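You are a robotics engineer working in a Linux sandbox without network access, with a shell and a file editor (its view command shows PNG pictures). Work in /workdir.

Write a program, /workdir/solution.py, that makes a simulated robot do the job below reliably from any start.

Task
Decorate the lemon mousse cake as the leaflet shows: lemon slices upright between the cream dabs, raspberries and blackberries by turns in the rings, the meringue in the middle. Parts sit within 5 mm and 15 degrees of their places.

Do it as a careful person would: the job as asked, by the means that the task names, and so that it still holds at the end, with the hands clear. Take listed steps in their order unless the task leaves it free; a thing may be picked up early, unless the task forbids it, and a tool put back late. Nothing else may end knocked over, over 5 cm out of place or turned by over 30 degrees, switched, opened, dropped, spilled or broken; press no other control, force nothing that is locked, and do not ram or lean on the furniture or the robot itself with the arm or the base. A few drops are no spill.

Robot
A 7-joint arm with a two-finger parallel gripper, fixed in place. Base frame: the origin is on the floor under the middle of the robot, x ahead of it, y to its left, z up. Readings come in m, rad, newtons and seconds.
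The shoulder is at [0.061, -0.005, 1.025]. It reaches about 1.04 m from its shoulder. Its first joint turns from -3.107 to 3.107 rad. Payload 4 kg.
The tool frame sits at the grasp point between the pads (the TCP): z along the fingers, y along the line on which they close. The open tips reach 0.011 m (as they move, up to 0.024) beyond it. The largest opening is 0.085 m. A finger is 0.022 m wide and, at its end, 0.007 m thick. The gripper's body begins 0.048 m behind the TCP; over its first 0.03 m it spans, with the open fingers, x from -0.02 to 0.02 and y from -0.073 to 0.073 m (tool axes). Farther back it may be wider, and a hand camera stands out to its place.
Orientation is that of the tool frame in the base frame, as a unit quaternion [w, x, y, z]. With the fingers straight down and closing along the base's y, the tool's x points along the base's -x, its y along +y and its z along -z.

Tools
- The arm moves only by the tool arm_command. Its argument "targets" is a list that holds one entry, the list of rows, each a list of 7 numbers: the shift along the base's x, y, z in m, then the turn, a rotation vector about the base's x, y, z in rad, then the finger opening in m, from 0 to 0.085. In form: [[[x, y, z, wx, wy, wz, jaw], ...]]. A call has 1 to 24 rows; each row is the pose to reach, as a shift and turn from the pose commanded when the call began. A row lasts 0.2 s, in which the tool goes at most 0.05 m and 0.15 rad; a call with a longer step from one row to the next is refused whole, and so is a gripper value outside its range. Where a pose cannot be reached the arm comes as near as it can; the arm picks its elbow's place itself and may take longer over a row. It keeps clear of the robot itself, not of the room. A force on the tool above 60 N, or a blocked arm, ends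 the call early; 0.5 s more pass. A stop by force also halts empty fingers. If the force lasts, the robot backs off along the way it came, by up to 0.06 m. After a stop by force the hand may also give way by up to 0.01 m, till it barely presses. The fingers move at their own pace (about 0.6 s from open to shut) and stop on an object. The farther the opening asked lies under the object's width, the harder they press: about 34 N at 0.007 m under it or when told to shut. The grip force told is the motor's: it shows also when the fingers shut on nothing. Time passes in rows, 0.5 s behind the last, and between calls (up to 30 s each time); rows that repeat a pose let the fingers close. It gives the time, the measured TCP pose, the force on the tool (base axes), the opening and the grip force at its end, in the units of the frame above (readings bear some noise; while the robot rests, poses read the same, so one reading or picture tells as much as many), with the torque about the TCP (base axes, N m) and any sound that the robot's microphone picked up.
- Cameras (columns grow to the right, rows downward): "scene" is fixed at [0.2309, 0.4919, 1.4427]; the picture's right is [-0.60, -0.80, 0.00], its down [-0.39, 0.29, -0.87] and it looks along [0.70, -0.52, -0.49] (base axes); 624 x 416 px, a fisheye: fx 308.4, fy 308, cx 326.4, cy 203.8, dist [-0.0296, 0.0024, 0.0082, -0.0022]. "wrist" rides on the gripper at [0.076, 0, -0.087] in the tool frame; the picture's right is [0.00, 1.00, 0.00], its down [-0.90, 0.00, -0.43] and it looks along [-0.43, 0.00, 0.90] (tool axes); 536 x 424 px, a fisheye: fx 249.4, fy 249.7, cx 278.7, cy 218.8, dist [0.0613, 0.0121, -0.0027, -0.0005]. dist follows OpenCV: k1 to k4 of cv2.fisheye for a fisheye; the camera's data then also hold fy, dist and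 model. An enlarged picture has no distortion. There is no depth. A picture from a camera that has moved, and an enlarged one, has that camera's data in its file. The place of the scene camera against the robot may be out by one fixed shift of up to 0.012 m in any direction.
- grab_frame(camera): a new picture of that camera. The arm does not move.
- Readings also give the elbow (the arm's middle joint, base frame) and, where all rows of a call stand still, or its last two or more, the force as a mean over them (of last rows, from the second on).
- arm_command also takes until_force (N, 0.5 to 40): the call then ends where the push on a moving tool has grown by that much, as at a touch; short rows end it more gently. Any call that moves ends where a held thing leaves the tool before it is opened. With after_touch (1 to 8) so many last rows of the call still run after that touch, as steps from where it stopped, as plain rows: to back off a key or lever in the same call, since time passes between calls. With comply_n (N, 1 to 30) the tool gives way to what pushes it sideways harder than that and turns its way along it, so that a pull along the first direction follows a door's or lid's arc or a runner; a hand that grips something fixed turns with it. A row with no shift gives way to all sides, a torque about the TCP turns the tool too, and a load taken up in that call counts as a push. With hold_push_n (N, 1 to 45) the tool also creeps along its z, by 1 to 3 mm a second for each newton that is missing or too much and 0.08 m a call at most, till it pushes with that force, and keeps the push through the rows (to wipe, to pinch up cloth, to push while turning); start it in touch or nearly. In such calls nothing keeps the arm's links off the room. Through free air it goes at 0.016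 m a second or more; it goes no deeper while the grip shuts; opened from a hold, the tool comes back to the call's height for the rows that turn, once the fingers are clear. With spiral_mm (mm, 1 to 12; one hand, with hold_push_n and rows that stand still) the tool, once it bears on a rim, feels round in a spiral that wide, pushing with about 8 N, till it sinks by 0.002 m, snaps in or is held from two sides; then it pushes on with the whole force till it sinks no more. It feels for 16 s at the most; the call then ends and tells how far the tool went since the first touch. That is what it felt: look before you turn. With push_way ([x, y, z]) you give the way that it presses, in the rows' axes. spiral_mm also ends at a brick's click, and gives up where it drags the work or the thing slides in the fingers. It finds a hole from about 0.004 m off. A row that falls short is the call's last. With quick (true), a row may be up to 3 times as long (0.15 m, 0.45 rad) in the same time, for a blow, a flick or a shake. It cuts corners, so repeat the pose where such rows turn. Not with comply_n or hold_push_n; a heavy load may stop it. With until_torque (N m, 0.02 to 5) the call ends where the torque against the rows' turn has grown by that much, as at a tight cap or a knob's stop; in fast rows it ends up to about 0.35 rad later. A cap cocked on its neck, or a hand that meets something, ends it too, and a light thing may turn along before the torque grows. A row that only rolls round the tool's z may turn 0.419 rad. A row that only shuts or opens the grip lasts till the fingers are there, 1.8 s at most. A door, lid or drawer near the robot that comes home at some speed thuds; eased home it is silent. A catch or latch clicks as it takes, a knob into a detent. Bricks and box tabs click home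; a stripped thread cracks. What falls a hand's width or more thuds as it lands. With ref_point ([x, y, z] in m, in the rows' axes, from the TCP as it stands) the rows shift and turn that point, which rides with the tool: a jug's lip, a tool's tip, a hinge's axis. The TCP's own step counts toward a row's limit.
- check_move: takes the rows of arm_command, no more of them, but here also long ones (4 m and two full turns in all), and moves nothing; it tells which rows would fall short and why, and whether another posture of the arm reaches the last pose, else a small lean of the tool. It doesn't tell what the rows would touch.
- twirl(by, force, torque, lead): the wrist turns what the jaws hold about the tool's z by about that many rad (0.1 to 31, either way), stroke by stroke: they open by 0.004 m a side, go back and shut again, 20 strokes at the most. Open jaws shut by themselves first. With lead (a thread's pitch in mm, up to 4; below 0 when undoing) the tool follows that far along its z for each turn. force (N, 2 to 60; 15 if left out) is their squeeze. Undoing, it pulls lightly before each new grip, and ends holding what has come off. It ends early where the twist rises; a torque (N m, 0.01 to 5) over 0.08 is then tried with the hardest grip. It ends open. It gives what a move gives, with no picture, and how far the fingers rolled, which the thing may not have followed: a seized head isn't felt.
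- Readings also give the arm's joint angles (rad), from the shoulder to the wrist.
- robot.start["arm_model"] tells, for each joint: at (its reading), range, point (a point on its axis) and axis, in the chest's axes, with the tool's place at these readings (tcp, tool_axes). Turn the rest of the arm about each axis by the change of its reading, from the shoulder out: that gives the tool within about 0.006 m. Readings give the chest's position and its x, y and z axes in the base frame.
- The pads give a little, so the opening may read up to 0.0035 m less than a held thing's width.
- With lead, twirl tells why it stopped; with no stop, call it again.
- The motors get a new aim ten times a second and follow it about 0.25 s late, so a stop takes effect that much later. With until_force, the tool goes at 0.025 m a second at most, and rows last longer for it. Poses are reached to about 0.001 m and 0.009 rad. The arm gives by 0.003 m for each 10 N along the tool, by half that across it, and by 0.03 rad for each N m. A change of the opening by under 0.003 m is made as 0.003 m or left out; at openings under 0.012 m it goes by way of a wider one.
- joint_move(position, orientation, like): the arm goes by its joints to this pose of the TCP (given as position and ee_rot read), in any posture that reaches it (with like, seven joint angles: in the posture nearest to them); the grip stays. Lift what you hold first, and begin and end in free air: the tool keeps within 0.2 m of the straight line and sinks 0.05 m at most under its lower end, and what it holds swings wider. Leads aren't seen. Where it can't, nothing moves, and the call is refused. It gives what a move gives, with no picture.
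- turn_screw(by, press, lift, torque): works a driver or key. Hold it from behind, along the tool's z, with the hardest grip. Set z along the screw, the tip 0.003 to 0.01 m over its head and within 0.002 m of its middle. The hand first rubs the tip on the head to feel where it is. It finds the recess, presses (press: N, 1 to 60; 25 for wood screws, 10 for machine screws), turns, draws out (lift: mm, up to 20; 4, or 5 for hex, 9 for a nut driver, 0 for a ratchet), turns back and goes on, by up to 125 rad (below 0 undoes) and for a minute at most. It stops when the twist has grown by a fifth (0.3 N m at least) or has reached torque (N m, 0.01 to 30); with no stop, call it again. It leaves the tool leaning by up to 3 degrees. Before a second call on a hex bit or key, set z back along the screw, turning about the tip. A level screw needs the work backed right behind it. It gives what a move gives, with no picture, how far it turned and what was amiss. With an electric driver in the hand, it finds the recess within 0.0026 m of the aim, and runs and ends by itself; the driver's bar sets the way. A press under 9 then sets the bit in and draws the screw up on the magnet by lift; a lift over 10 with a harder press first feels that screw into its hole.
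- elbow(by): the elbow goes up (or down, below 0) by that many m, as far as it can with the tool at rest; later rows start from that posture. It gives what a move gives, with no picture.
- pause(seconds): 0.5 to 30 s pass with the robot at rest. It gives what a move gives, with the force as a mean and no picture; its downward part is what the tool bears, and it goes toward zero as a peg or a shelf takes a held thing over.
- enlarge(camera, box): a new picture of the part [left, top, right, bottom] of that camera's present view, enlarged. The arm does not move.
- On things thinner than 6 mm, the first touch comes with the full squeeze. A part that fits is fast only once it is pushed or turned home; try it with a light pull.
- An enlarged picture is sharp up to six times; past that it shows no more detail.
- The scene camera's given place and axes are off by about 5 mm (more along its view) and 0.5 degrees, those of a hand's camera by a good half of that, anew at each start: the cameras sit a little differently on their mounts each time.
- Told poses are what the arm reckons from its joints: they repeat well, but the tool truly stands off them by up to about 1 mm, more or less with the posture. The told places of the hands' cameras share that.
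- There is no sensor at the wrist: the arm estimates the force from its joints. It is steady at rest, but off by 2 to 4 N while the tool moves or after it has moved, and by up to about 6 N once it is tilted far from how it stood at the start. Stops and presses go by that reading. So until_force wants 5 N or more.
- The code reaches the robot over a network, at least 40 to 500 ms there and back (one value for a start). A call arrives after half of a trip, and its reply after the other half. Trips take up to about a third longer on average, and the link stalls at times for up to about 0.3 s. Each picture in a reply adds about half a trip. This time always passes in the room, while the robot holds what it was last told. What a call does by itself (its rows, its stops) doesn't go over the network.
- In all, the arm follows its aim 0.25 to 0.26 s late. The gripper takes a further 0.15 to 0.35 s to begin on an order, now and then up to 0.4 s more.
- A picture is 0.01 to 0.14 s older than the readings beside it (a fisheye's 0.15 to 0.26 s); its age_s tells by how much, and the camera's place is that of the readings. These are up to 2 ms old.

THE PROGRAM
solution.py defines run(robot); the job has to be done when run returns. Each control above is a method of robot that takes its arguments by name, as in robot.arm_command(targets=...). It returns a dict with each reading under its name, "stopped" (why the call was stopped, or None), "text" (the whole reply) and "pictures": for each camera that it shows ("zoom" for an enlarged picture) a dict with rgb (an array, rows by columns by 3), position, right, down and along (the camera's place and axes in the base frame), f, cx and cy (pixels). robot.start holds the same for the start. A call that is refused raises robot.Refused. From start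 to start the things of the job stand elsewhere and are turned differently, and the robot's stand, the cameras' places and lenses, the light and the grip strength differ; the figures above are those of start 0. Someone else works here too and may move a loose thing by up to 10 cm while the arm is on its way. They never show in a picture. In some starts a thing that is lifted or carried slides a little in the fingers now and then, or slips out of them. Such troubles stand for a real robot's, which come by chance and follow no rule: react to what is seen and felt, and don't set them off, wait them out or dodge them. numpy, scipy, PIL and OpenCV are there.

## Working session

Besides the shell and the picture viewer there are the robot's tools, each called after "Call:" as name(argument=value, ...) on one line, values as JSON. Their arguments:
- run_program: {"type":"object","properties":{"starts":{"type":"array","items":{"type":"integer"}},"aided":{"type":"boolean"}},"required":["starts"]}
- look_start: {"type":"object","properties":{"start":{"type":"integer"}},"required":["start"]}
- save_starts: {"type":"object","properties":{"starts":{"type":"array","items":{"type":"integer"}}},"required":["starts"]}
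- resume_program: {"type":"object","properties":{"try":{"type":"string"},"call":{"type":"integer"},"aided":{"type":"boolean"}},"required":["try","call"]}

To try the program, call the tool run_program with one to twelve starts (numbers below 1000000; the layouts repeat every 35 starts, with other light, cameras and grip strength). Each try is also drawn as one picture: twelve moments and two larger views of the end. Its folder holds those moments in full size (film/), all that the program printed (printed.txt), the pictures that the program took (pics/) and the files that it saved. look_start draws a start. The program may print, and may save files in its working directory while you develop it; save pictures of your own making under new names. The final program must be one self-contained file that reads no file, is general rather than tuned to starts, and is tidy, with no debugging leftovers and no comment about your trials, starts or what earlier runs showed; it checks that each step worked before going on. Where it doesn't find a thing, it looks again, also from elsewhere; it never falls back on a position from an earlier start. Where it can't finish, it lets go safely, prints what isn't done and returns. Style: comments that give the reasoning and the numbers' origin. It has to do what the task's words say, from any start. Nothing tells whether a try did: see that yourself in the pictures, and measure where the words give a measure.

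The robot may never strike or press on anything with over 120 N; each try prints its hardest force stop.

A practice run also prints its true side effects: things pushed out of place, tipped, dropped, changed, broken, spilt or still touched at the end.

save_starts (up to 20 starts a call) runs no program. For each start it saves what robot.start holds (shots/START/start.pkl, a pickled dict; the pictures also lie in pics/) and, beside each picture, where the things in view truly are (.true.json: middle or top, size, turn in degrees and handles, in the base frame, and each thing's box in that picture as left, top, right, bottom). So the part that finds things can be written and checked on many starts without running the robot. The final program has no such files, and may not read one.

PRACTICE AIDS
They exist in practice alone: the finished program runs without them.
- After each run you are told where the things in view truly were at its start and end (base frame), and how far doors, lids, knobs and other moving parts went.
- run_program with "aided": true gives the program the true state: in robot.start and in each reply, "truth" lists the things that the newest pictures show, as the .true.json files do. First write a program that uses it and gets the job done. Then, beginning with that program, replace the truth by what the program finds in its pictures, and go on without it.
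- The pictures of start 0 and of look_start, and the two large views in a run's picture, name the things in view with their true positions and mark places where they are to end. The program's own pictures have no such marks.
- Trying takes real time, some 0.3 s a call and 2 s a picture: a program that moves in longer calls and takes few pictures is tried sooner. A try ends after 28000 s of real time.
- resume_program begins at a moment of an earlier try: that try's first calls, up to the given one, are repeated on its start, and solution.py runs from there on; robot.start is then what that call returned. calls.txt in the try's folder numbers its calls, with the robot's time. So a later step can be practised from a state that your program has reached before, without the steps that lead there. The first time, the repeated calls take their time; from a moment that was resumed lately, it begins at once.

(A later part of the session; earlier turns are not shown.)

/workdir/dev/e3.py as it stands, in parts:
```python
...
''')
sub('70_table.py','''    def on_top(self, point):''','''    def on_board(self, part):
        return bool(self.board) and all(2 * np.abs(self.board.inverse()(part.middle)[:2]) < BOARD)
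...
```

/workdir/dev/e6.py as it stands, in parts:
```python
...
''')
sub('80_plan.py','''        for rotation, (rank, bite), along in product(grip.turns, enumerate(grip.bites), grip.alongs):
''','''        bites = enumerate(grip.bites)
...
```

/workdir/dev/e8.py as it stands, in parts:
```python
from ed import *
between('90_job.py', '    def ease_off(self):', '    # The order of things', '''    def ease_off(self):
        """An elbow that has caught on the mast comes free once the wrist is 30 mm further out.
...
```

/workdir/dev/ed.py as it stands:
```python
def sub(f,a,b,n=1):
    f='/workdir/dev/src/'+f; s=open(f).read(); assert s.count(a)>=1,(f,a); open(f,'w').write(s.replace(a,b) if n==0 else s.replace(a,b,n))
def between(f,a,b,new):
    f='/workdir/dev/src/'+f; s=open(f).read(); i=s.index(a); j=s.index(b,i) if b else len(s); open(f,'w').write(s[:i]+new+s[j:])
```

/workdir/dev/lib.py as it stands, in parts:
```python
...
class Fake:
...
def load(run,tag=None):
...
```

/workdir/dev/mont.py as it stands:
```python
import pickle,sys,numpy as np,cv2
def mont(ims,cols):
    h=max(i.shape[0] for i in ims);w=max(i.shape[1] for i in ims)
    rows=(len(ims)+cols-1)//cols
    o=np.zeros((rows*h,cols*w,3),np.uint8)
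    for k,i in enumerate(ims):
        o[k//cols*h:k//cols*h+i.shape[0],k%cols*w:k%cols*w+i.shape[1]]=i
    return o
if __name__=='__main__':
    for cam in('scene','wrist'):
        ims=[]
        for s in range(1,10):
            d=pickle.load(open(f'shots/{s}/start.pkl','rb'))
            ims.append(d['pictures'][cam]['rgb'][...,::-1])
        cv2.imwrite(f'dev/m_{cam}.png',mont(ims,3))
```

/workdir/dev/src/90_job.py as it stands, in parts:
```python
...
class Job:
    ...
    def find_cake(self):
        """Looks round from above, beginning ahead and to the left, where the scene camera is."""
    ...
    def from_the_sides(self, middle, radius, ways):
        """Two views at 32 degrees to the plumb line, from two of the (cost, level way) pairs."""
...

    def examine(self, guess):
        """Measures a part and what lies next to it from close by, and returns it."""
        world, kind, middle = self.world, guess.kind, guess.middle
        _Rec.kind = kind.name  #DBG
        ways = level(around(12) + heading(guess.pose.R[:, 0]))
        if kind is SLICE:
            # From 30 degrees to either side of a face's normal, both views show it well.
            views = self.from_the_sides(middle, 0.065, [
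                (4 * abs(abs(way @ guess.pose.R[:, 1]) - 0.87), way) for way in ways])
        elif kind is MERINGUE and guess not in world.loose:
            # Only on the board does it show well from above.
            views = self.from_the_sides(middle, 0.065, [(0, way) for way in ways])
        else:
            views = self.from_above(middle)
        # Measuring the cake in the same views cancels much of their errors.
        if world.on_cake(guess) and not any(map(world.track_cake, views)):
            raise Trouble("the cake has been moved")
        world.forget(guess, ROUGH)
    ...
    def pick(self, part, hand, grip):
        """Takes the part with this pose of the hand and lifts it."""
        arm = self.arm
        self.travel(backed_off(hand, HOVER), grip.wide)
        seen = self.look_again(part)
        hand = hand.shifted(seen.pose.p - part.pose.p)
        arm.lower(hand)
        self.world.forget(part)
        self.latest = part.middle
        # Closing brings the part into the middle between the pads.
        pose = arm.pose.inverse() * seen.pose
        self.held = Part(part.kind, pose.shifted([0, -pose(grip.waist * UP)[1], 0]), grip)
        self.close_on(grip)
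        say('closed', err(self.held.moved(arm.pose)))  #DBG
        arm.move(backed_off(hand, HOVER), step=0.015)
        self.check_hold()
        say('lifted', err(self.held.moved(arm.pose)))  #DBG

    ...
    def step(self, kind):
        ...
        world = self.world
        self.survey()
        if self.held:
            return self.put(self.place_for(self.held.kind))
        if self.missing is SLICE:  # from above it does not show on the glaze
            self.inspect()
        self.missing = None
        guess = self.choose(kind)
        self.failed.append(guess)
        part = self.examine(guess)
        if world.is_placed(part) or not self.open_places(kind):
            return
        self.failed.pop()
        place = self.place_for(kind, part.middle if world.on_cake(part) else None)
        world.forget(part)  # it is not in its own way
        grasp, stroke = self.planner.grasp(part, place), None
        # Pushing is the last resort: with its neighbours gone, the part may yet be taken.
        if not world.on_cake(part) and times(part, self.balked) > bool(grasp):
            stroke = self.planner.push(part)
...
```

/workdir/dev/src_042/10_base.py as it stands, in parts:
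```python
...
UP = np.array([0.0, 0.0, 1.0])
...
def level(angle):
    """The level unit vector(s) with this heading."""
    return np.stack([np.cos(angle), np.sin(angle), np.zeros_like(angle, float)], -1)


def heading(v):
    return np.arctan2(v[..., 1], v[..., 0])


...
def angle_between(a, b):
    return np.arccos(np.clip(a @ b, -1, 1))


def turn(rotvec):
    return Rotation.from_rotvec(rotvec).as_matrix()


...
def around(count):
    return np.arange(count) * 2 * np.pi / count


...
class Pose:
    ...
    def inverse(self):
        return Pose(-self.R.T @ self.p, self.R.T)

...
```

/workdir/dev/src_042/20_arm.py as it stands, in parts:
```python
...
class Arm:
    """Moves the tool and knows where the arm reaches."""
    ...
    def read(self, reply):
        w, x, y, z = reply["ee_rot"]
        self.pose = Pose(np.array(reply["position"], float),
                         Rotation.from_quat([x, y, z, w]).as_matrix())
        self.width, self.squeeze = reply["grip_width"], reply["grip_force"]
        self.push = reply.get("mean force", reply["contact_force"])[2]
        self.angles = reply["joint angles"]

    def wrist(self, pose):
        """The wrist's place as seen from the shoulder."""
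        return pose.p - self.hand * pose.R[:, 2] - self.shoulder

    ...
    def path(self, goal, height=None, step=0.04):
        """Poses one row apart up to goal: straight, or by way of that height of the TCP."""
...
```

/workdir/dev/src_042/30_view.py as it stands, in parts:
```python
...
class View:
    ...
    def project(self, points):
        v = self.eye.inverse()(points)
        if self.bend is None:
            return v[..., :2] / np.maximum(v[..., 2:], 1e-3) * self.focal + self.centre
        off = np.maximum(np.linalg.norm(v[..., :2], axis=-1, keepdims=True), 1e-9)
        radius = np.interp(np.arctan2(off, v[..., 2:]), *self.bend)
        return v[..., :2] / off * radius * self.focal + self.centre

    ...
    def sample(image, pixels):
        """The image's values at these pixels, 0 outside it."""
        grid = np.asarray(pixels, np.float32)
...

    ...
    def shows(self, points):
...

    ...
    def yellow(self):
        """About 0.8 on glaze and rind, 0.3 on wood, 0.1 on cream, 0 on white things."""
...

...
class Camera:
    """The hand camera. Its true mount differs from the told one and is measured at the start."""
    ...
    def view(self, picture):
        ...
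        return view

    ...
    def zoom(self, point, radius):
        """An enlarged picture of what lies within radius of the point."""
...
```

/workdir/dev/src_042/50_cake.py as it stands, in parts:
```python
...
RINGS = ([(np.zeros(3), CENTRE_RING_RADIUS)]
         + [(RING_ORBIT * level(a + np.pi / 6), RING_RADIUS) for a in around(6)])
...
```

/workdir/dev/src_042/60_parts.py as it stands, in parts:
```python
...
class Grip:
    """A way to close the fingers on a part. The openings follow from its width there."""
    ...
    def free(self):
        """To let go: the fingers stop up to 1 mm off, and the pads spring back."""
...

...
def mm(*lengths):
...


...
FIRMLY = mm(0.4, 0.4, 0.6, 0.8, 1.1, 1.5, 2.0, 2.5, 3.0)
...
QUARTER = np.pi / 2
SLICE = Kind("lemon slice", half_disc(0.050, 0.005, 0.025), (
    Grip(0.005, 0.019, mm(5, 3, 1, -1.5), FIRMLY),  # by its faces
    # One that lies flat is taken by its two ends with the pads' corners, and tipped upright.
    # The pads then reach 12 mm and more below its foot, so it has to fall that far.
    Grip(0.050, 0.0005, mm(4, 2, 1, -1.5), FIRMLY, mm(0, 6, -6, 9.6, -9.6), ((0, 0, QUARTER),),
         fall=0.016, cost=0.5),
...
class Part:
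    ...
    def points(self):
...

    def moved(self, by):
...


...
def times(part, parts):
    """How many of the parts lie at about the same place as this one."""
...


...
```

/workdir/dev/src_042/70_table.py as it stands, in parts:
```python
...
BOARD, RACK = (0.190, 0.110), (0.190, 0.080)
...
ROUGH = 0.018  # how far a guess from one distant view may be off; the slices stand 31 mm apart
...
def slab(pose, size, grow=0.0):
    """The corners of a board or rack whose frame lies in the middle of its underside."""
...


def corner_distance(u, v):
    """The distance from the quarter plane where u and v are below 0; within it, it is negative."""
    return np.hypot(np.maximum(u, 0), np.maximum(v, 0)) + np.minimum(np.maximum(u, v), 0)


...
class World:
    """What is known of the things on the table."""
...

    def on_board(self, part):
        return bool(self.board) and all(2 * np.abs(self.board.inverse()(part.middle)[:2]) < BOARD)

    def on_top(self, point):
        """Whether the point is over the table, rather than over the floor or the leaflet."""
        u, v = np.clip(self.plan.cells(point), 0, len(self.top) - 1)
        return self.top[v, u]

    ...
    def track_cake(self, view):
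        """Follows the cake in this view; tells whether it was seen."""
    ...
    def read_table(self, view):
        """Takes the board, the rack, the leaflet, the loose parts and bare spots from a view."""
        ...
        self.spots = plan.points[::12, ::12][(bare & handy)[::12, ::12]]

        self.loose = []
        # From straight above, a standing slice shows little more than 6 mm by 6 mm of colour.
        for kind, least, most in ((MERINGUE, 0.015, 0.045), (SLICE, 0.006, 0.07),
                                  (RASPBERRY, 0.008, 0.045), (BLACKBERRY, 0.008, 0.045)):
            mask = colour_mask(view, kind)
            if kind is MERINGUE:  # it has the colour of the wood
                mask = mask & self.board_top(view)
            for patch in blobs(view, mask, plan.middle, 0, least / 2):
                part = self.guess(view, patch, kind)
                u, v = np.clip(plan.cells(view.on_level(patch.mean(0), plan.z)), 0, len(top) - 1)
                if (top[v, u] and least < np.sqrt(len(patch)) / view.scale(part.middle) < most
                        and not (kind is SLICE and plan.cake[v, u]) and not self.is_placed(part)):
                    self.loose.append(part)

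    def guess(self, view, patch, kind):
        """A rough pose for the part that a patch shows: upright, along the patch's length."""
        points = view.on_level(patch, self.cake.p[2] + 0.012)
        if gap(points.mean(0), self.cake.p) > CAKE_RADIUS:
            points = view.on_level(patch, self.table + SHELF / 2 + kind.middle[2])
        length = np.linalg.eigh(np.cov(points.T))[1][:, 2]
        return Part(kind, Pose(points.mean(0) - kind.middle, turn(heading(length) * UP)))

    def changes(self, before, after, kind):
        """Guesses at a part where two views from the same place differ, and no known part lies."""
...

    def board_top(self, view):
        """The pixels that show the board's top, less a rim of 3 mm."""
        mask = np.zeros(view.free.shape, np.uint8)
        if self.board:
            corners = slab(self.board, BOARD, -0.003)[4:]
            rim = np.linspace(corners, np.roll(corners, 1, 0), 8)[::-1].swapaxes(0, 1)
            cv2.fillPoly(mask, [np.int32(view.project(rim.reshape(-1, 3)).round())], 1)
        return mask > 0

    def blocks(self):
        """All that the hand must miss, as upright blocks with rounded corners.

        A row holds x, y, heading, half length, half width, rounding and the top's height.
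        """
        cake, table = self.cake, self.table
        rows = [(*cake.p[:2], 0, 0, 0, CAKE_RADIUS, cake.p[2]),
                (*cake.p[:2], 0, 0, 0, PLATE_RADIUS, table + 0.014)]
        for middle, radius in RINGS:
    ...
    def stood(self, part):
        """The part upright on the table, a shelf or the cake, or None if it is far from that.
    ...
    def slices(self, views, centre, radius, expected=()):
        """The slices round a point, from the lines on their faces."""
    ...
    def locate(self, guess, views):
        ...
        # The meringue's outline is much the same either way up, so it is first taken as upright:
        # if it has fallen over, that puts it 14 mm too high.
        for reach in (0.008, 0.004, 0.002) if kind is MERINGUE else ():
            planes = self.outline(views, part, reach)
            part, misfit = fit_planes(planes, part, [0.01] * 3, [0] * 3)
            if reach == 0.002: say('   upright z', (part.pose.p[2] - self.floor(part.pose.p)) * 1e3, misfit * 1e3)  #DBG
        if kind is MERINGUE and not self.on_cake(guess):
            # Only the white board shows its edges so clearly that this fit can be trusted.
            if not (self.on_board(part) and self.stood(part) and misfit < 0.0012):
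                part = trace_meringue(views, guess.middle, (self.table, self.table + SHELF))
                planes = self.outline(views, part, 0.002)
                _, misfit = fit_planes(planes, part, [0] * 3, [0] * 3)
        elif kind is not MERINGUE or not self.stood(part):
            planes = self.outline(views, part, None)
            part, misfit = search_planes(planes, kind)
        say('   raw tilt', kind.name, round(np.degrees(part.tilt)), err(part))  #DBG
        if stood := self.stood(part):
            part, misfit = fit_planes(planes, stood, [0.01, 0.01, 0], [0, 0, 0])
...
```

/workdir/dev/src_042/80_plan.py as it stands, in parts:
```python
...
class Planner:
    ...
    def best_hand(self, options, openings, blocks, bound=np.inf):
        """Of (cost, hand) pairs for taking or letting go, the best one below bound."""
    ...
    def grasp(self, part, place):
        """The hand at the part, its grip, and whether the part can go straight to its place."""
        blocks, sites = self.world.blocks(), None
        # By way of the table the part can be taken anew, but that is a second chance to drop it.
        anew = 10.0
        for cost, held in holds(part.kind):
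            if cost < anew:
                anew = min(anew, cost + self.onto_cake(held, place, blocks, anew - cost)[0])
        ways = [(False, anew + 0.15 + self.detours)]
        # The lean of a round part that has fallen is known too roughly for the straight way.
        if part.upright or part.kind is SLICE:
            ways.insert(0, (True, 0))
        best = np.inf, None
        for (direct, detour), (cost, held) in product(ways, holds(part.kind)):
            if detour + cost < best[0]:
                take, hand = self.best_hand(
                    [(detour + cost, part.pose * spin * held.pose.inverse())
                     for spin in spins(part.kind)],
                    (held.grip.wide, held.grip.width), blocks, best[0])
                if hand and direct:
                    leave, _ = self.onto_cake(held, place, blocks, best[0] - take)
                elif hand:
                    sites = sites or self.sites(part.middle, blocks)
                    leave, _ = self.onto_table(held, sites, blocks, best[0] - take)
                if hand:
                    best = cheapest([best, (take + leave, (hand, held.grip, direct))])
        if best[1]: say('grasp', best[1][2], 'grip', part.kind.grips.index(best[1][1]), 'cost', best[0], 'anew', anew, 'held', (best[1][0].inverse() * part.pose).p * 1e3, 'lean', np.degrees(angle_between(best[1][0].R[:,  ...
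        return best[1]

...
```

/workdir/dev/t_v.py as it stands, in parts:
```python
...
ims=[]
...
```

```bash
cd /workdir/dev; ls ../runs/044_start140010/pics | grep png | sort -n | sed -n '44,60p' | tr '\n' ' '; cat > t_two.py <<'E'
import glob,sys,cv2,numpy as np
from mont import mont
run=sys.argv[1]; ims=[]
for n in sys.argv[2:]:
    im=cv2.imread(glob.glob(f'/workdir/runs/{run}/pics/{int(n):03d}_*.png')[0]); k=424/im.shape[0]; im=cv2.resize(im,None,fx=k,fy=k,interpolation=cv2.INTER_AREA)
    im=cv2.copyMakeBorder(im,0,0,0,max(0,536-im.shape[1]),0)[:, :536]; cv2.putText(im,n,(2,16),0,.6,(255,255,0),2); ims.append(im)
cv2.imwrite('a.png',mont(ims,min(3,len(ims))))
E
cat ../runs/044_start140010/pics/275_wrist.json | head -c 700
```

```text
203_wrist.png 205_wrist.png 220_zoom.png 223_zoom.png 226_wrist.png 228_zoom.png 230_zoom.png 233_zoom.png 241_wrist.png 243_wrist.png 258_zoom.png 261_zoom.png 264_wrist.png 267_wrist.png 269_zoom.png 272_zoom.png 275_wrist.png {"position": [0.3743, 0.4113, 1.2204], "right": [0.7967, -0.6043, -0.0012], "down": [-0.5862, -0.7734, 0.2414], "along": [-0.1467, -0.1916, -0.9704], "f": 249.4, "cx": 278.7, "cy": 218.8, "fy": 249.7, "dist": [0.0613, 0.0121, -0.0027, -0.0005], "model": "fisheye", "age_s": 0.237}
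```

```bash
cd /workdir/dev; ./py t_two.py 044_start140010 226 264 267 269 275 278
```

```text
(no output)
```

View /workdir/dev/a.png

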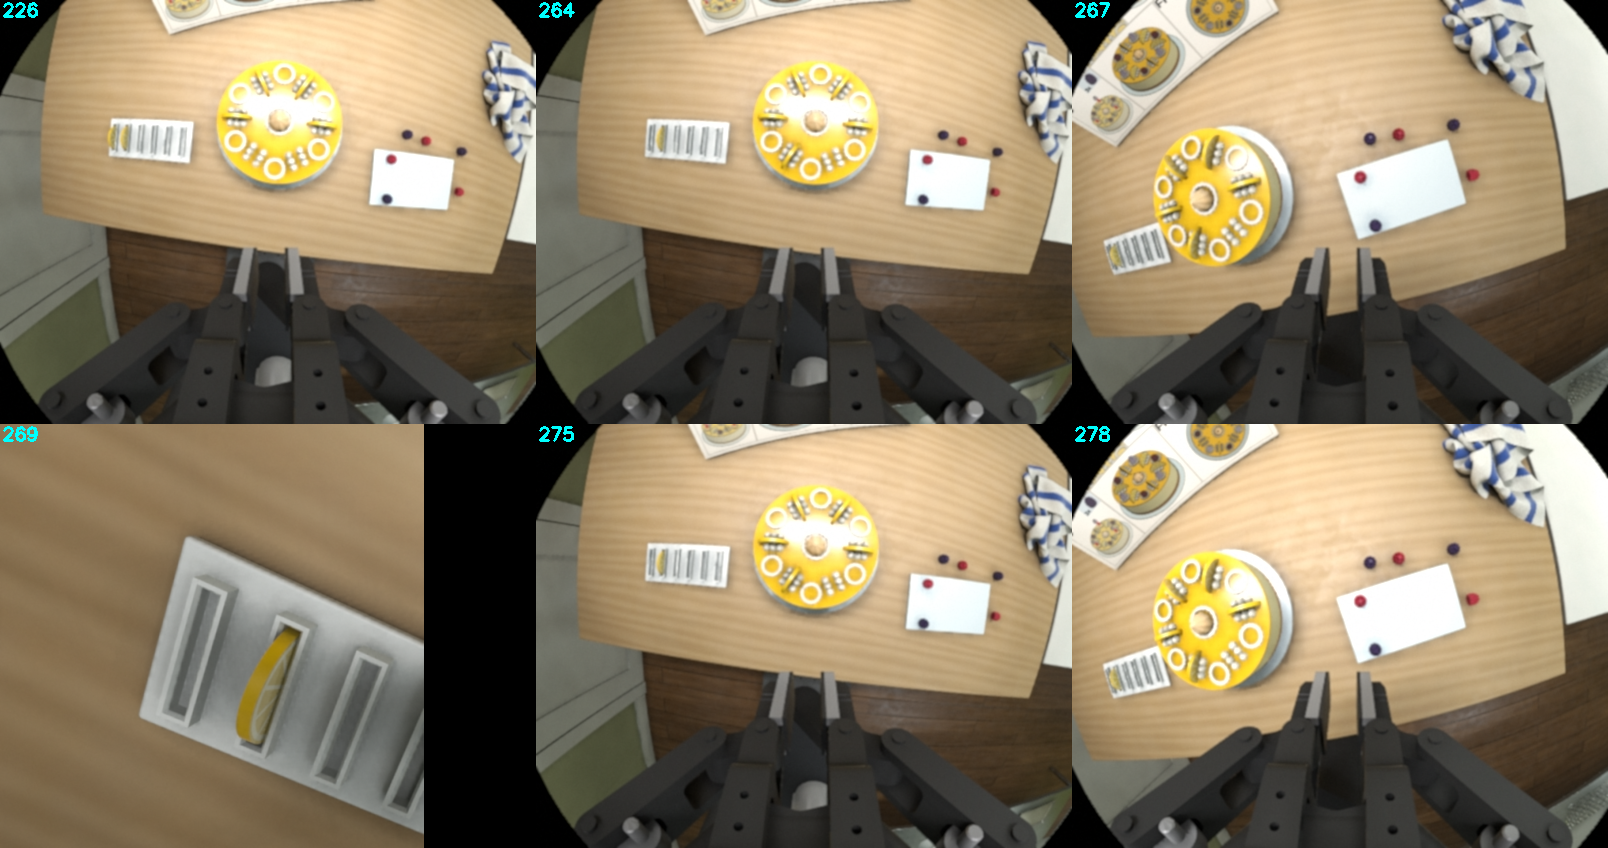

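```bash
cd /workdir/dev; ./py t_v.py 044_start140010 268 400 zoom; cp a.png b.png; sed -n '/^def colour_mask/,/^def [a-z_]*planes/p' src/60_parts.py; sed -n '/^def times/,/^$/p' src/*.py; sed -n '/def log/,/^class Camera/p' src/30_view.py; grep -n -i "^SLICE\|^SLICE_\|class Grip" -A12 src/60_parts.py | head -70
```

```text
22
def colour_mask(view, kind):
    """The pixels that have this kind's colour."""
    if kind is SLICE:
        return view.yellow > 0.38
    if kind is MERINGUE:
        return (view.warm > 0.18) & (view.purple < 0.05) & (view.yellow < 0.5)
    red = (view.purple > 0.18) & (view.warm > 0.6)
    if kind is RASPBERRY:
        return red
    # A blackberry's shaded side is hardly purple, so being dark counts too.
    green = view.log[..., 1]
    dark = np.clip(np.median(green[view.free > 0]) - green, 0, 1.6)
    return (view.purple + 0.05 * dark > 0.11) & ~ndimage.binary_dilation(red, iterations=3)


def blobs(view, mask, near, bridge, least, speck=0.0012):
    """The mask's patches as arrays of pixels. Sizes are in m, as they show at the point near."""
    scale = view.scale(near)
    mask = np.uint8(mask * view.free)
    speck = max(1, int(speck * scale))
    mask = cv2.morphologyEx(mask, cv2.MORPH_OPEN, np.ones((speck, speck)))
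    joined = cv2.distanceTransform(1 - mask, cv2.DIST_L2, 3) <= bridge / 2 * scale
    count, labels = cv2.connectedComponents(np.uint8(joined))
    v, u = np.nonzero(mask)
    patches = (np.c_[u, v][labels[v, u] == k] for k in range(1, count))
    return [patch for patch in patches if len(patch) > (least * scale) ** 2]


def tangent_planes(view, pixels):
def times(part, parts):
    """How many of the parts lie at about the same place as this one."""
    return sum(apart(part, other) < 0.02 for other in parts)

    def log(self):
        """Logarithms of red, green and blue: their differences hardly change with the light."""
        return np.log(cv2.GaussianBlur(self.rgb, (0, 0), 0.7) / self.camera.white + 8)

    @cached_property
    def yellow(self):
        """About 0.8 on glaze and rind, 0.3 on wood, 0.1 on cream, 0 on white things."""
        return 1 - np.exp(np.minimum(self.log[..., 2] - self.log[..., 1], 0))

    @cached_property
    def warm(self):
        """Red over blue: about 0.5 on wood and on the meringue, 0 on white things."""
        return self.log[..., 0] - self.log[..., 2]

    @cached_property
    def purple(self):
        """Lack of green: 0.4 and more on both kinds of berry, about 0 or less on all else."""
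        return (self.log[..., 0] + self.log[..., 2]) / 2 - self.log[..., 1]

    @cached_property
    def tint(self):
        """For finding outlines. Brightness counts little, or a shadow would pass for the part."""
        return np.dstack([self.warm, self.yellow, 0.25 * self.log[..., 1]])


class Camera:
18:class Grip:
19-    """A way to close the fingers on a part. The openings follow from its width there."""
20-    width: float
21-    waist: float  # the height on the part's axis at which the pads bear
22-    bites: tuple  # how far the tips may reach past that point, best first
23-    presses: tuple  # how far under the width to ask for, in turn, until the part is felt
24-    alongs: tuple = (0, 0.003, -0.003)  # how far from the pads' middle the point may lie
25-    turns: tuple = ((0, 0, 0),)  # turns of the part that bring the closing line to y
26-    fall: float = DROPS[-1]  # the greatest height from which it may be let go over the table
27-    cost: float = 0.0
28-
29-    @property
30-    def wide(self):
--
72:SLICE = Kind("lemon slice", half_disc(0.050, 0.005, 0.025), (
73-    Grip(0.005, 0.019, mm(5, 3, 1, -1.5), FIRMLY),  # by its faces
74-    # One that lies flat is taken by its two ends with the pads' corners, and tipped upright.
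75-    # The pads then reach 12 mm and more below its foot, so it has to fall that far.
76-    Grip(0.050, 0.0005, mm(4, 2, 1, -1.5), FIRMLY, mm(0, 6, -6, 9.6, -9.6), ((0, 0, QUARTER),),
77-         fall=0.016, cost=0.5),
78-    # If its ends cannot be got at, it is first moved elsewhere by its foot and its top.
79-    Grip(0.025, 0.0125, mm(4, 3, 2), FIRMLY, mm(0, 6, -6),
80-         ((QUARTER, 0, 0), (-QUARTER, 0, 0)), cost=0.5)))
81-
82-
83-@dataclass(eq=False)
84-class Part:
```

View /workdir/dev/b.png

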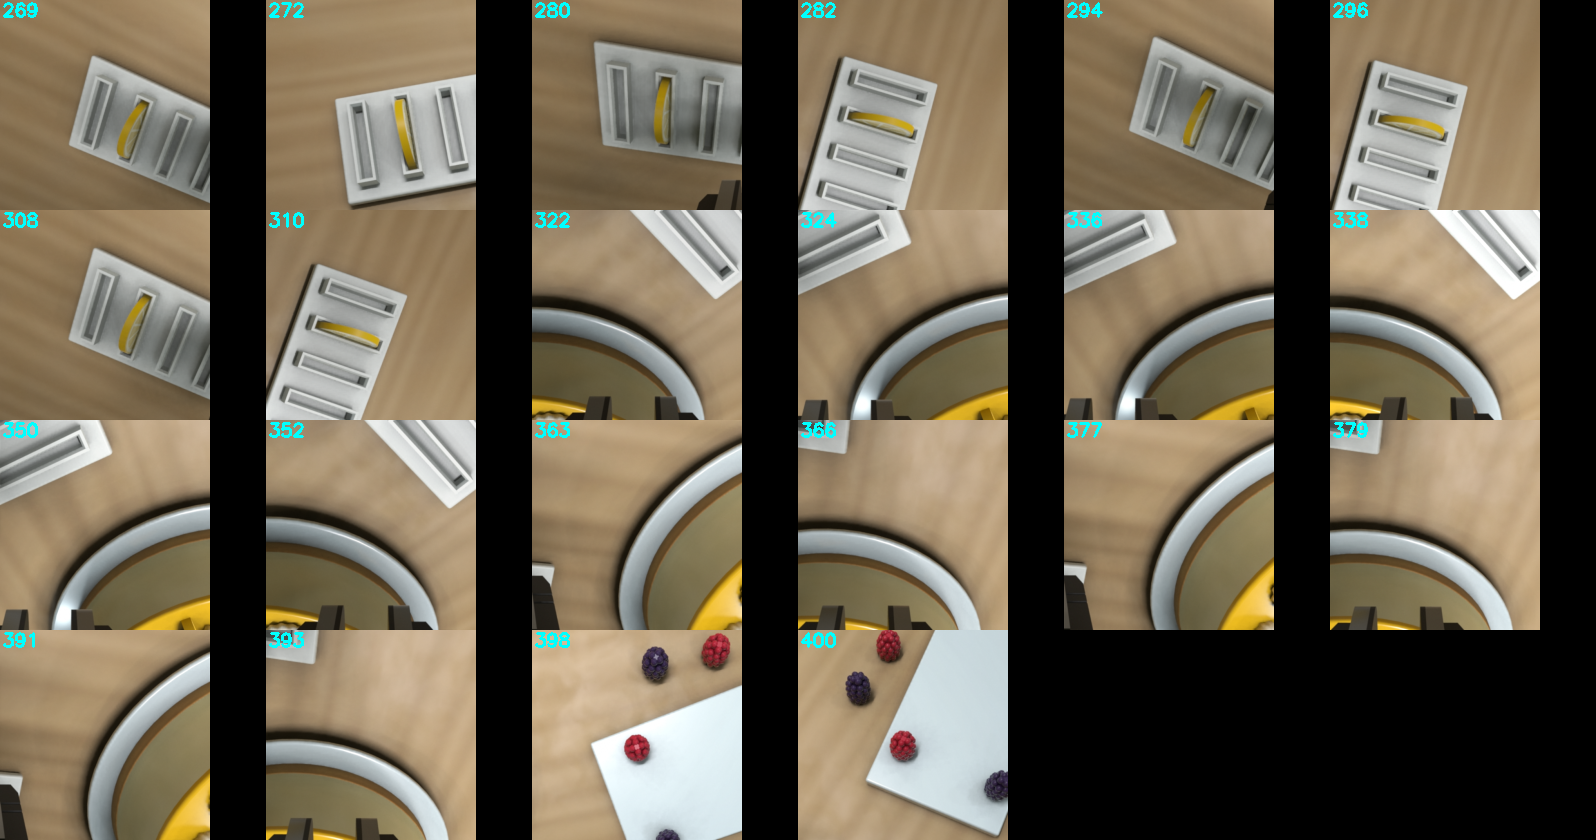

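```bash
cd /workdir/dev; ./py t_v.py 044_start140025 60 430 zoom; cp a.png b.png
```

```text
54
```

View /workdir/dev/b.png

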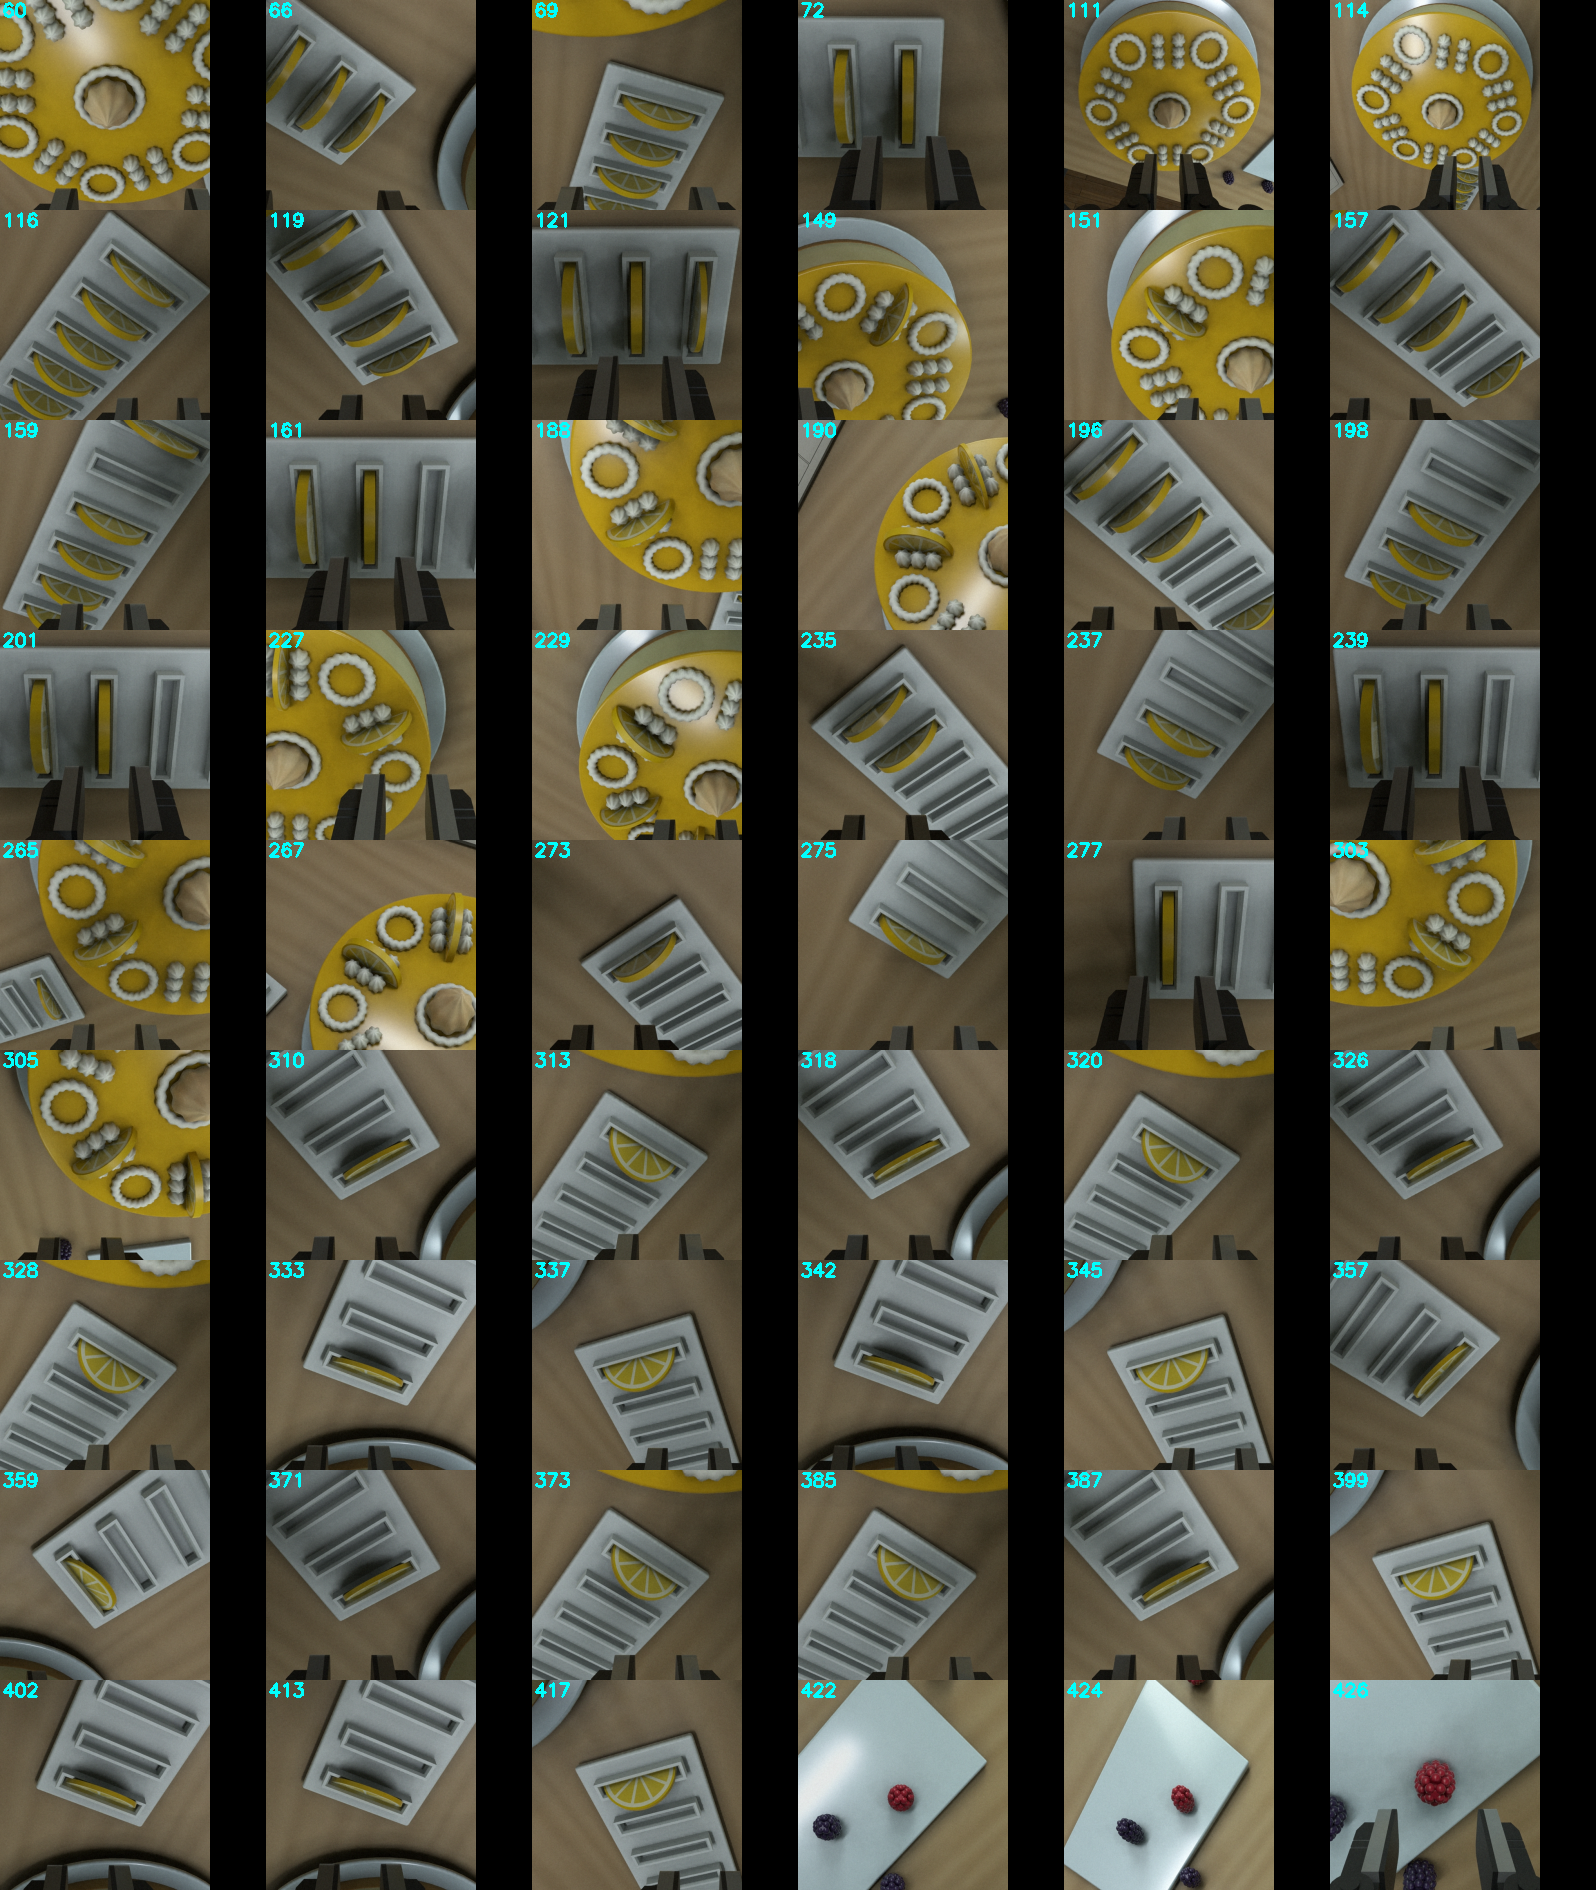

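```bash
cd /workdir/dev; sed -n '1,17p;28,52p;83,150p' src/60_parts.py; sed -n '1,30p' src/30_view.py; cat > t_lean.py <<'E'
from lib import *
import json,time
r=Fake(); r.start=pickle.load(open('/workdir/shots/0/start.pkl','rb')); arm=Arm(r); cam=Camera(r,arm)
def pic(run,n):
    f=glob.glob(f'/workdir/runs/{run}/pics/{n:03d}_*.png')[0]; p=json.load(open(f[:-4]+'.json')); p['rgb']=cv2.imread(f)[...,::-1]
    R=np.column_stack([p['right'],p['down'],p['along']]); arm.pose=Pose(np.array(p['position']),R)*cam.told_mount.inverse()
    return cam.view(p)
if __name__=='__main__':
    w=World(Pose(np.array([.544,.251,.818]),turn(np.radians(-48)*UP)),arm.shoulder)
    for a,b in ((116,119),(310,313),(333,337),(413,417)):
        for s in w.slices([pic('044_start140025',a),pic('044_start140025',b)],np.array([.386,.333,.759]),.02,[]): print(a,s.pose.p,'tilt',np.degrees(s.tilt).round(),s.pose.R[2].round(2))
E
./py t_lean.py
```

```text
# ------------------------------------------------------------------ the parts

def turned_body(*profile):
    """Points on a round body from (height, radius) pairs in mm."""
    return np.vstack([r * level(around(24)) + h * UP for h, r in profile]) / 1000


def half_disc(length, thickness, height):
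    arc = np.linspace(0, np.pi, 25)
    return np.vstack([np.c_[length / 2 * np.cos(arc), np.full(25, y), height * np.sin(arc)]
                      for y in (-thickness / 2, thickness / 2)])


DROPS = (0.0015, 0.0025, 0.0035)  # heights to let go from: the arm's own errors reach 1 mm


@dataclass(eq=False)

    @property
    def wide(self):
        """To go round the part: it is measured to 2 mm, and the arm strays by 1 mm."""
        return self.width + 0.011

    @property
    def free(self):
        """To let go: the fingers stop up to 1 mm off, and the pads spring back."""
        return self.width + (0.0065 if self.width > 0.01 else 0.009)

    @property
    def near(self):
        """Just clear of it. Changes under 3 mm and openings under 12 mm are not made as asked."""
        return max(self.width + 0.003, 0.016)


@dataclass(eq=False)
class Kind:
    """A kind of part. Its frame has the origin in the middle of its foot and z upwards."""
    name: str
    body: np.ndarray  # points whose hull is its outline
    grips: tuple

    @property
@dataclass(eq=False)
class Part:
    kind: Kind
    pose: Pose
    grip: Grip = None  # if it is held

    @property
    def middle(self):
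        return self.pose(self.kind.middle)

    @property
    def axis(self):
        return self.pose.R[:, 2]

    @property
    def tilt(self):
        return angle_between(self.axis, UP)

    @property
    def upright(self):
        return self.tilt < 0.01

    @property
    def points(self):
        return self.pose(self.kind.body)

    def moved(self, by):
        return Part(self.kind, by * self.pose)


# The parts as they are to stand, in the cake's frame and in the order of the leaflet's steps.
PLACES = ([Part(MERINGUE, Pose(np.zeros(3), np.eye(3)))]
          + [Part(SLICE, Pose(SLOT_ORBIT * level(way), turn(way * UP))) for way in around(6)]
          + [Part(RASPBERRY, Pose(middle, np.eye(3))) for middle, _ in RINGS[1::2]]
          + [Part(BLACKBERRY, Pose(middle, np.eye(3))) for middle, _ in RINGS[2::2]])


def apart(a, b):
    return np.linalg.norm(a.middle - b.middle)


def times(part, parts):
    """How many of the parts lie at about the same place as this one."""
    return sum(apart(part, other) < 0.02 for other in parts)


def sits(part, goal):
    """Whether the part is within the task's 5 mm and 15 degrees, less the errors of measuring."""
    askew = abs(part.pose.R[:, 0] @ goal.pose.R[:, 1]) if part.kind is SLICE else 0
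    return part.kind is goal.kind and part.upright and apart(part, goal) < 0.0038 and askew < 0.2


def colour_mask(view, kind):
    """The pixels that have this kind's colour."""
    if kind is SLICE:
        return view.yellow > 0.38
    if kind is MERINGUE:
        return (view.warm > 0.18) & (view.purple < 0.05) & (view.yellow < 0.5)
    red = (view.purple > 0.18) & (view.warm > 0.6)
    if kind is RASPBERRY:
        return red
    # A blackberry's shaded side is hardly purple, so being dark counts too.
    green = view.log[..., 1]
    dark = np.clip(np.median(green[view.free > 0]) - green, 0, 1.6)
    return (view.purple + 0.05 * dark > 0.11) & ~ndimage.binary_dilation(red, iterations=3)


def blobs(view, mask, near, bridge, least, speck=0.0012):
# ------------------------------------------------------------------ pictures

class View:
    """One picture of the hand camera, with the geometry to measure in it."""

    def __init__(self, picture, camera, opening):
        self.rgb = np.asarray(picture["rgb"], np.float32)
        self.camera, self.opening = camera, opening
        self.told = Pose(np.array(picture["position"], float), Rotation.from_matrix(
            np.column_stack([picture[k] for k in ("right", "down", "along")])).as_matrix())
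        self.focal = np.array([picture["f"], picture.get("fy", picture["f"])], float)
        self.centre = np.array([picture["cx"], picture["cy"]]) - 0.5  # told from the corner
        self.size = np.array(self.rgb.shape[1::-1])
        self.bend = None
        if picture.get("model") == "fisheye":
            theta = np.linspace(0, 1.6, 801)
            self.bend = theta, theta * np.polyval([*picture["dist"][::-1], 1], theta ** 2)

    @property
    def tool(self):
        return self.told * self.camera.told_mount.inverse()

    @property
    def eye(self):
        return self.tool * self.camera.mount

    def project(self, points):
        v = self.eye.inverse()(points)
        if self.bend is None:
            return v[..., :2] / np.maximum(v[..., 2:], 1e-3) * self.focal + self.centre
116 [0.3787 0.3328 0.74  ] tilt 0.0 [0. 0. 1.]
116 [0.3887 0.3306 0.748 ] tilt 0.0 [0. 0. 1.]
310 [0.3846 0.3273 0.7438] tilt 36.0 [ 0.01 -0.58  0.81]
333 [0.3859 0.3321 0.7434] tilt 36.0 [-0.   -0.58  0.81]
413 [0.3864 0.3323 0.7434] tilt 36.0 [-0.01 -0.59  0.81]
```

```bash
cd /workdir/dev; cat > e9.py <<'E'
from ed import *
sub('60_parts.py','''    cost: float = 0.0

    @property
    def wide(self):
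        """To go round the part: it is measured to 2 mm, and the arm strays by 1 mm."""
        return self.width + 0.011
''','''    raises: float = 0.0  # how far, in rad, the closing pads may raise a slice that leans
    cost: float = 0.0

    @property
    def wide(self):
        """To go round the part: it is measured to 2 mm, and the arm strays by 1 mm."""
        return self.width + 0.011 + 2 * self.waist * np.sin(self.raises)
''')
sub('60_parts.py','''    # One that lies flat is taken by its two ends''','''    # One that has slumped in its pocket leans by 36 degrees, too far to get a finger under it.
    Grip(0.005, 0.019, mm(5, 3), FIRMLY, (0,), raises=0.3, cost=0.5),
    Grip(0.005, 0.019, mm(5, 3), FIRMLY, (0,), raises=0.5, cost=1.2),
    # One that lies flat is taken by its two ends''')
sub('60_parts.py','''        return Part(self.kind, by * self.pose)
''','''        return Part(self.kind, by * self.pose)

    def raised(self, most):
        """A slice tipped about its lowest point, so that its faces lean up to that much less."""
        normal = self.pose.R[:, 1]
        R = turn(np.clip(np.arcsin(0.999 * normal[2]), -most, most) * level(heading(normal) + QUARTER))
        foot = min(self.points, key=lambda point: point[2])
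        return self.moved(Pose(foot - R @ foot, R))
''')
sub('60_parts.py','''        R = turn(np.clip(np.arcsin(0.999 * normal[2]), -most, most) * level(heading(normal) + QUARTER))
''','''        lean = QUARTER - angle_between(normal, UP)
        R = turn(np.clip(lean, -most, most) * level(heading(normal) + QUARTER))
''')
sub('80_plan.py','''                take, hand = self.best_hand(
                    [(detour + cost, part.pose * spin * held.pose.inverse())
''','''                gripped = part.raised(held.grip.raises)
                take, hand = self.best_hand(
                    [(detour + cost, gripped.pose * spin * held.pose.inverse())
''')
sub('90_job.py','''        pose = arm.pose.inverse() * seen.pose
''','''        pose = arm.pose.inverse() * seen.raised(grip.raises).pose
''')
sub('90_job.py','''    def examine(self, guess):''','''    def examine(self, guess, retries=0):''')
sub('90_job.py','''            views = self.from_the_sides(middle, 0.065, [
                (4 * abs(abs(way @ guess.pose.R[:, 1]) - 0.87), way) for way in ways])
''','''            # The guess at that normal may be far off, so each retry takes another.
            normal = turn(retries * np.pi / 3 * UP) @ guess.pose.R[:, 1]
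            views = self.from_the_sides(middle, 0.065, [
                (4 * abs(abs(way @ normal) - 0.87), way) for way in ways])
''')
sub('90_job.py','''        self.failed.append(guess)
        part = self.examine(guess)
''','''        retries = times(guess, self.failed)
        self.failed.append(guess)
        part = self.examine(guess, retries)
''')
sub('70_table.py','''def corner_distance(u, v):''','''def over_slab(point, pose, size):
    """Whether the point lies over a board or rack, if that has been found."""
    return bool(pose) and all(2 * np.abs(pose.inverse()(point)[:2]) < size)


def slab_top(view, pose, size):
    """The pixels that show the top of a board or rack, less a rim of 3 mm."""
    mask = np.zeros(view.free.shape, np.uint8)
    if pose:
        corners = slab(pose, size, -0.003)[4:]
        rim = np.linspace(corners, np.roll(corners, 1, 0), 8)[::-1].swapaxes(0, 1)
        cv2.fillPoly(mask, [np.int32(view.project(rim.reshape(-1, 3)).round())], 1)
    return mask > 0


def corner_distance(u, v):''')
between('70_table.py','    def on_board(self, part):','    def on_top(self','')
between('70_table.py','    def board_top(self, view):','    def blocks(self):','')
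sub('70_table.py','''            if not (self.on_board(part) and self.stood(part) and misfit < 0.0012):
''','''            on_board = over_slab(part.middle, self.board, BOARD)
            if not (on_board and self.stood(part) and misfit < 0.0012):
''')
sub('70_table.py','''                mask = mask & self.board_top(view)
''','''                mask = mask & slab_top(view, self.board, BOARD)
            if kind is SLICE:  # blurred into the white rack, it may be no yellower than the wood
                mask = mask | slab_top(view, self.rack, RACK) & (view.yellow > 0.26)
''')
sub('70_table.py','''        length = np.linalg.eigh(np.cov(points.T))[1][:, 2]
''','''        length = np.linalg.eigh(np.cov(points.T))[1][:, 2]
        if over_slab(points.mean(0), self.rack, np.add(RACK, 2 * ROUGH)):
            length = self.rack.R[:, 1]  # a slanting view draws the patch out; the pockets do not lie
''')
sub('70_table.py','''            length = self.rack.R[:, 1]  # a slanting view draws the patch out; the pockets do not lie
''','''            length = self.rack.R[:, 1]  # its pockets tell it better than a patch seen aslant
''')
E
./py e9.py; grep -n "on_board\|board_top" src/*; cat > t_pale.py <<'E'
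from t_lean import *
# slices found in the surveys of whole runs: old threshold against new, and the peak yellow on the empty rack
for run in sys.argv[1:]:
  for r in sorted(glob.glob(f'/workdir/runs/{run}*')):
    r=r[14:]; ns=sorted(int(os.path.basename(f).split('_')[0]) for f in glob.glob(f'/workdir/runs/{r}/pics/*wrist.png'))[1:]
    ns=[n for n in ns if abs(json.load(open(f'/workdir/runs/{r}/pics/{n:03d}_wrist.json'))['position'][2]-1.218)<.012]
    cam.white=np.ones(3); arm.width=arm.opening=0.03; v=pic(r,ns[0]); cake=find_cake(v)
    if cake is None: print(r,'no cake'); continue
    w=World(cake,arm.shoulder); w.read_table(v)
    if w.board: c=np.median(v.rgb[slab_top(v,w.rack,RACK)&(v.yellow<.15)],0); cam.white=c/c.mean()
    out=[]
    for n in ns[:9]+ns[-1:]:
        v=pic(r,n); w.track_cake(v); w.read_table(v); top=slab_top(v,w.rack,RACK)
        out.append('%d(%d)'%(sum(p.kind is SLICE for p in w.loose),100*v.yellow[top].max()))
    print(r[9:],' '.join(out))
E
./py t_pale.py 044 043
```

```text
src/70_table.py:380:            on_board = over_slab(part.middle, self.board, BOARD)
src/70_table.py:381:            if not (on_board and self.stood(part) and misfit < 0.0012):
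140001 6(53) 6(54) 6(54) 5(53) 4(56) 3(53) 2(51) 1(51) 0(9) 0(8)
numpy/_core/fromnumeric.py:3860: RuntimeWarning: Mean of empty slice.
  return _methods._mean(a, axis=axis, dtype=dtype,
numpy/_core/_methods.py:136: RuntimeWarning: invalid value encountered in divide
  ret = um.true_divide(
Traceback (most recent call last):
  File "/workdir/dev/t_pale.py", line 13, in <module>
    v=pic(r,n); w.track_cake(v); w.read_table(v); top=slab_top(v,w.rack,RACK)
                                 ~~~~~~~~~~~~^^^
  File "/workdir/dev/_core.py", line 1377, in read_table
    plan = TablePlan(view, self.cake)
  File "/workdir/dev/_core.py", line 1224, in __init__
    raise Trouble("the table is not in view")
_core.Trouble: the table is not in view
```

```bash
cd /workdir/dev; grep -n -B3 -A1 "\.white =" src/50_cake.py
```

```text
155-    tops = cake(np.vstack([m + r * level(around(24)) + 0.006 * UP for m, r in RINGS]))
156-    cream = np.median(np.vstack([view.sample(view.rgb, view.project(tops))[view.shows(tops)]
157-                                 for view in cake_views]), 0)
158:    camera.white = cream / cream.mean()
159-    return cake
```

```bash
cd /workdir/dev; python - <<'E'
s=open('t_pale.py').read()
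a=s.index("    w=World(cake"); b=s.index("    out=[]")
s=s[:a]+'''    zs=sorted(int(os.path.basename(f).split('_')[0]) for f in glob.glob(f'/workdir/runs/{r}/pics/*zoom.png'))[:2]; Z=[pic(r,n) for n in zs]
    ck=find_cake(Z[0]) or cake; tops=ck(np.vstack([m+q*level(around(24))+0.006*UP for m,q in RINGS]))
    c=np.median(np.vstack([z.sample(z.rgb,z.project(tops))[z.shows(tops)] for z in Z[:1]]),0); cam.white=c/c.mean()
    w=World(Pose(np.r_[ck.p[:2],.818],ck.R),arm.shoulder)
'''+s[b:]
open('t_pale.py','w').write(s)
E
./py t_pale.py 044 043
```

```text
140001 6(52) 6(53) 6(53) 5(53) 4(54) 3(51) 2(53) 1(52) 0(12) 0(13)
140004 6(51) 6(52) 6(51) 5(53) 4(51) 4(51) 4(51) 4(52) 3(49) 0(6)
140005 6(54) 6(53) 6(53) 5(53) 4(53) 3(53) 2(54) 1(49) 0(8) 0(5)
140008 6(47) 6(48) 6(48) 5(47) 5(47) 4(46) 3(46) 2(46) 1(45) 0(0)
140010 6(45) 6(45) 6(46) 5(46) 4(47) 3(46) 2(46) 1(39) 1(37) 1(39)
140013 6(53) 6(53) 6(56) 6(56) 5(55) 4(55) 3(56) 2(56) 1(38) 0(8)
140016 6(53) 6(55) 6(55) 5(53) 4(53) 3(53) 2(54) 1(54) 0(8) 0(6)
140021 6(54) 6(54) 6(51) 5(53) 4(53) 3(53) 2(54) 1(51) 0(5) 0(4)
140025 6(50) 6(52) 6(51) 6(51) 6(52) 5(52) 4(51) 3(53) 2(52) 1(53)
140027 6(50) 6(55) 6(55) 5(55) 4(55) 3(54) 3(55) 3(55) 2(55) 0(8)
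140030 6(51) 6(52) 6(50) 6(49) 5(49) 4(50) 3(50) 2(49) 1(49) 0(9)
140033 6(47) 6(51) 6(50) 5(51) 4(52) 3(51) 2(52) 1(52) 0(7) 0(6)
105000 6(43) 6(45) 6(46) 5(45) 4(45) 3(44) 2(46) 1(40) 0(5) 0(4)
105003 6(51) 6(51) 6(52) 5(52) 5(51) 4(50) 3(50) 2(50) 1(47) 0(1)
105006 6(53) 6(55) 6(55) 5(55) 4(54) 3(57) 2(56) 1(57) 1(49) 0(3)
105009 6(52) 6(55) 6(55) 5(55) 4(54) 3(54) 2(55) 1(55) 0(11) 0(11)
105011 6(48) 6(48) 6(48) 5(48) 4(48) 3(49) 2(46) 1(47) 0(3) 0(3)
105015 6(55) 6(56) 6(52) 6(53) 5(52) 4(54) 3(54) 2(51) 1(49) 0(1)
105017 6(47) 6(49) 6(49) 5(50) 4(48) 3(49) 2(48) 1(47) 0(4) 0(7)
105018 6(51) 6(54) 6(52) 5(54) 4(54) 3(53) 2(54) 1(54) 0(14) 0(13)
105019 6(46) 6(49) 6(49) 6(49) 5(49) 4(48) 4(46) 3(46) 3(47) 0(8)
105022 6(51) 6(49) 6(51) 5(49) 4(50) 3(51) 2(48) 1(49) 0(1) 0(1)
105023 6(54) 6(56) 6(55) 5(55) 4(56) 3(54) 2(56) 1(52) 0(4) 0(3)
105028 6(47) 6(50) 6(49) 5(48) 4(47) 4(50) 3(51) 3(49) 2(43) 0(5)
```

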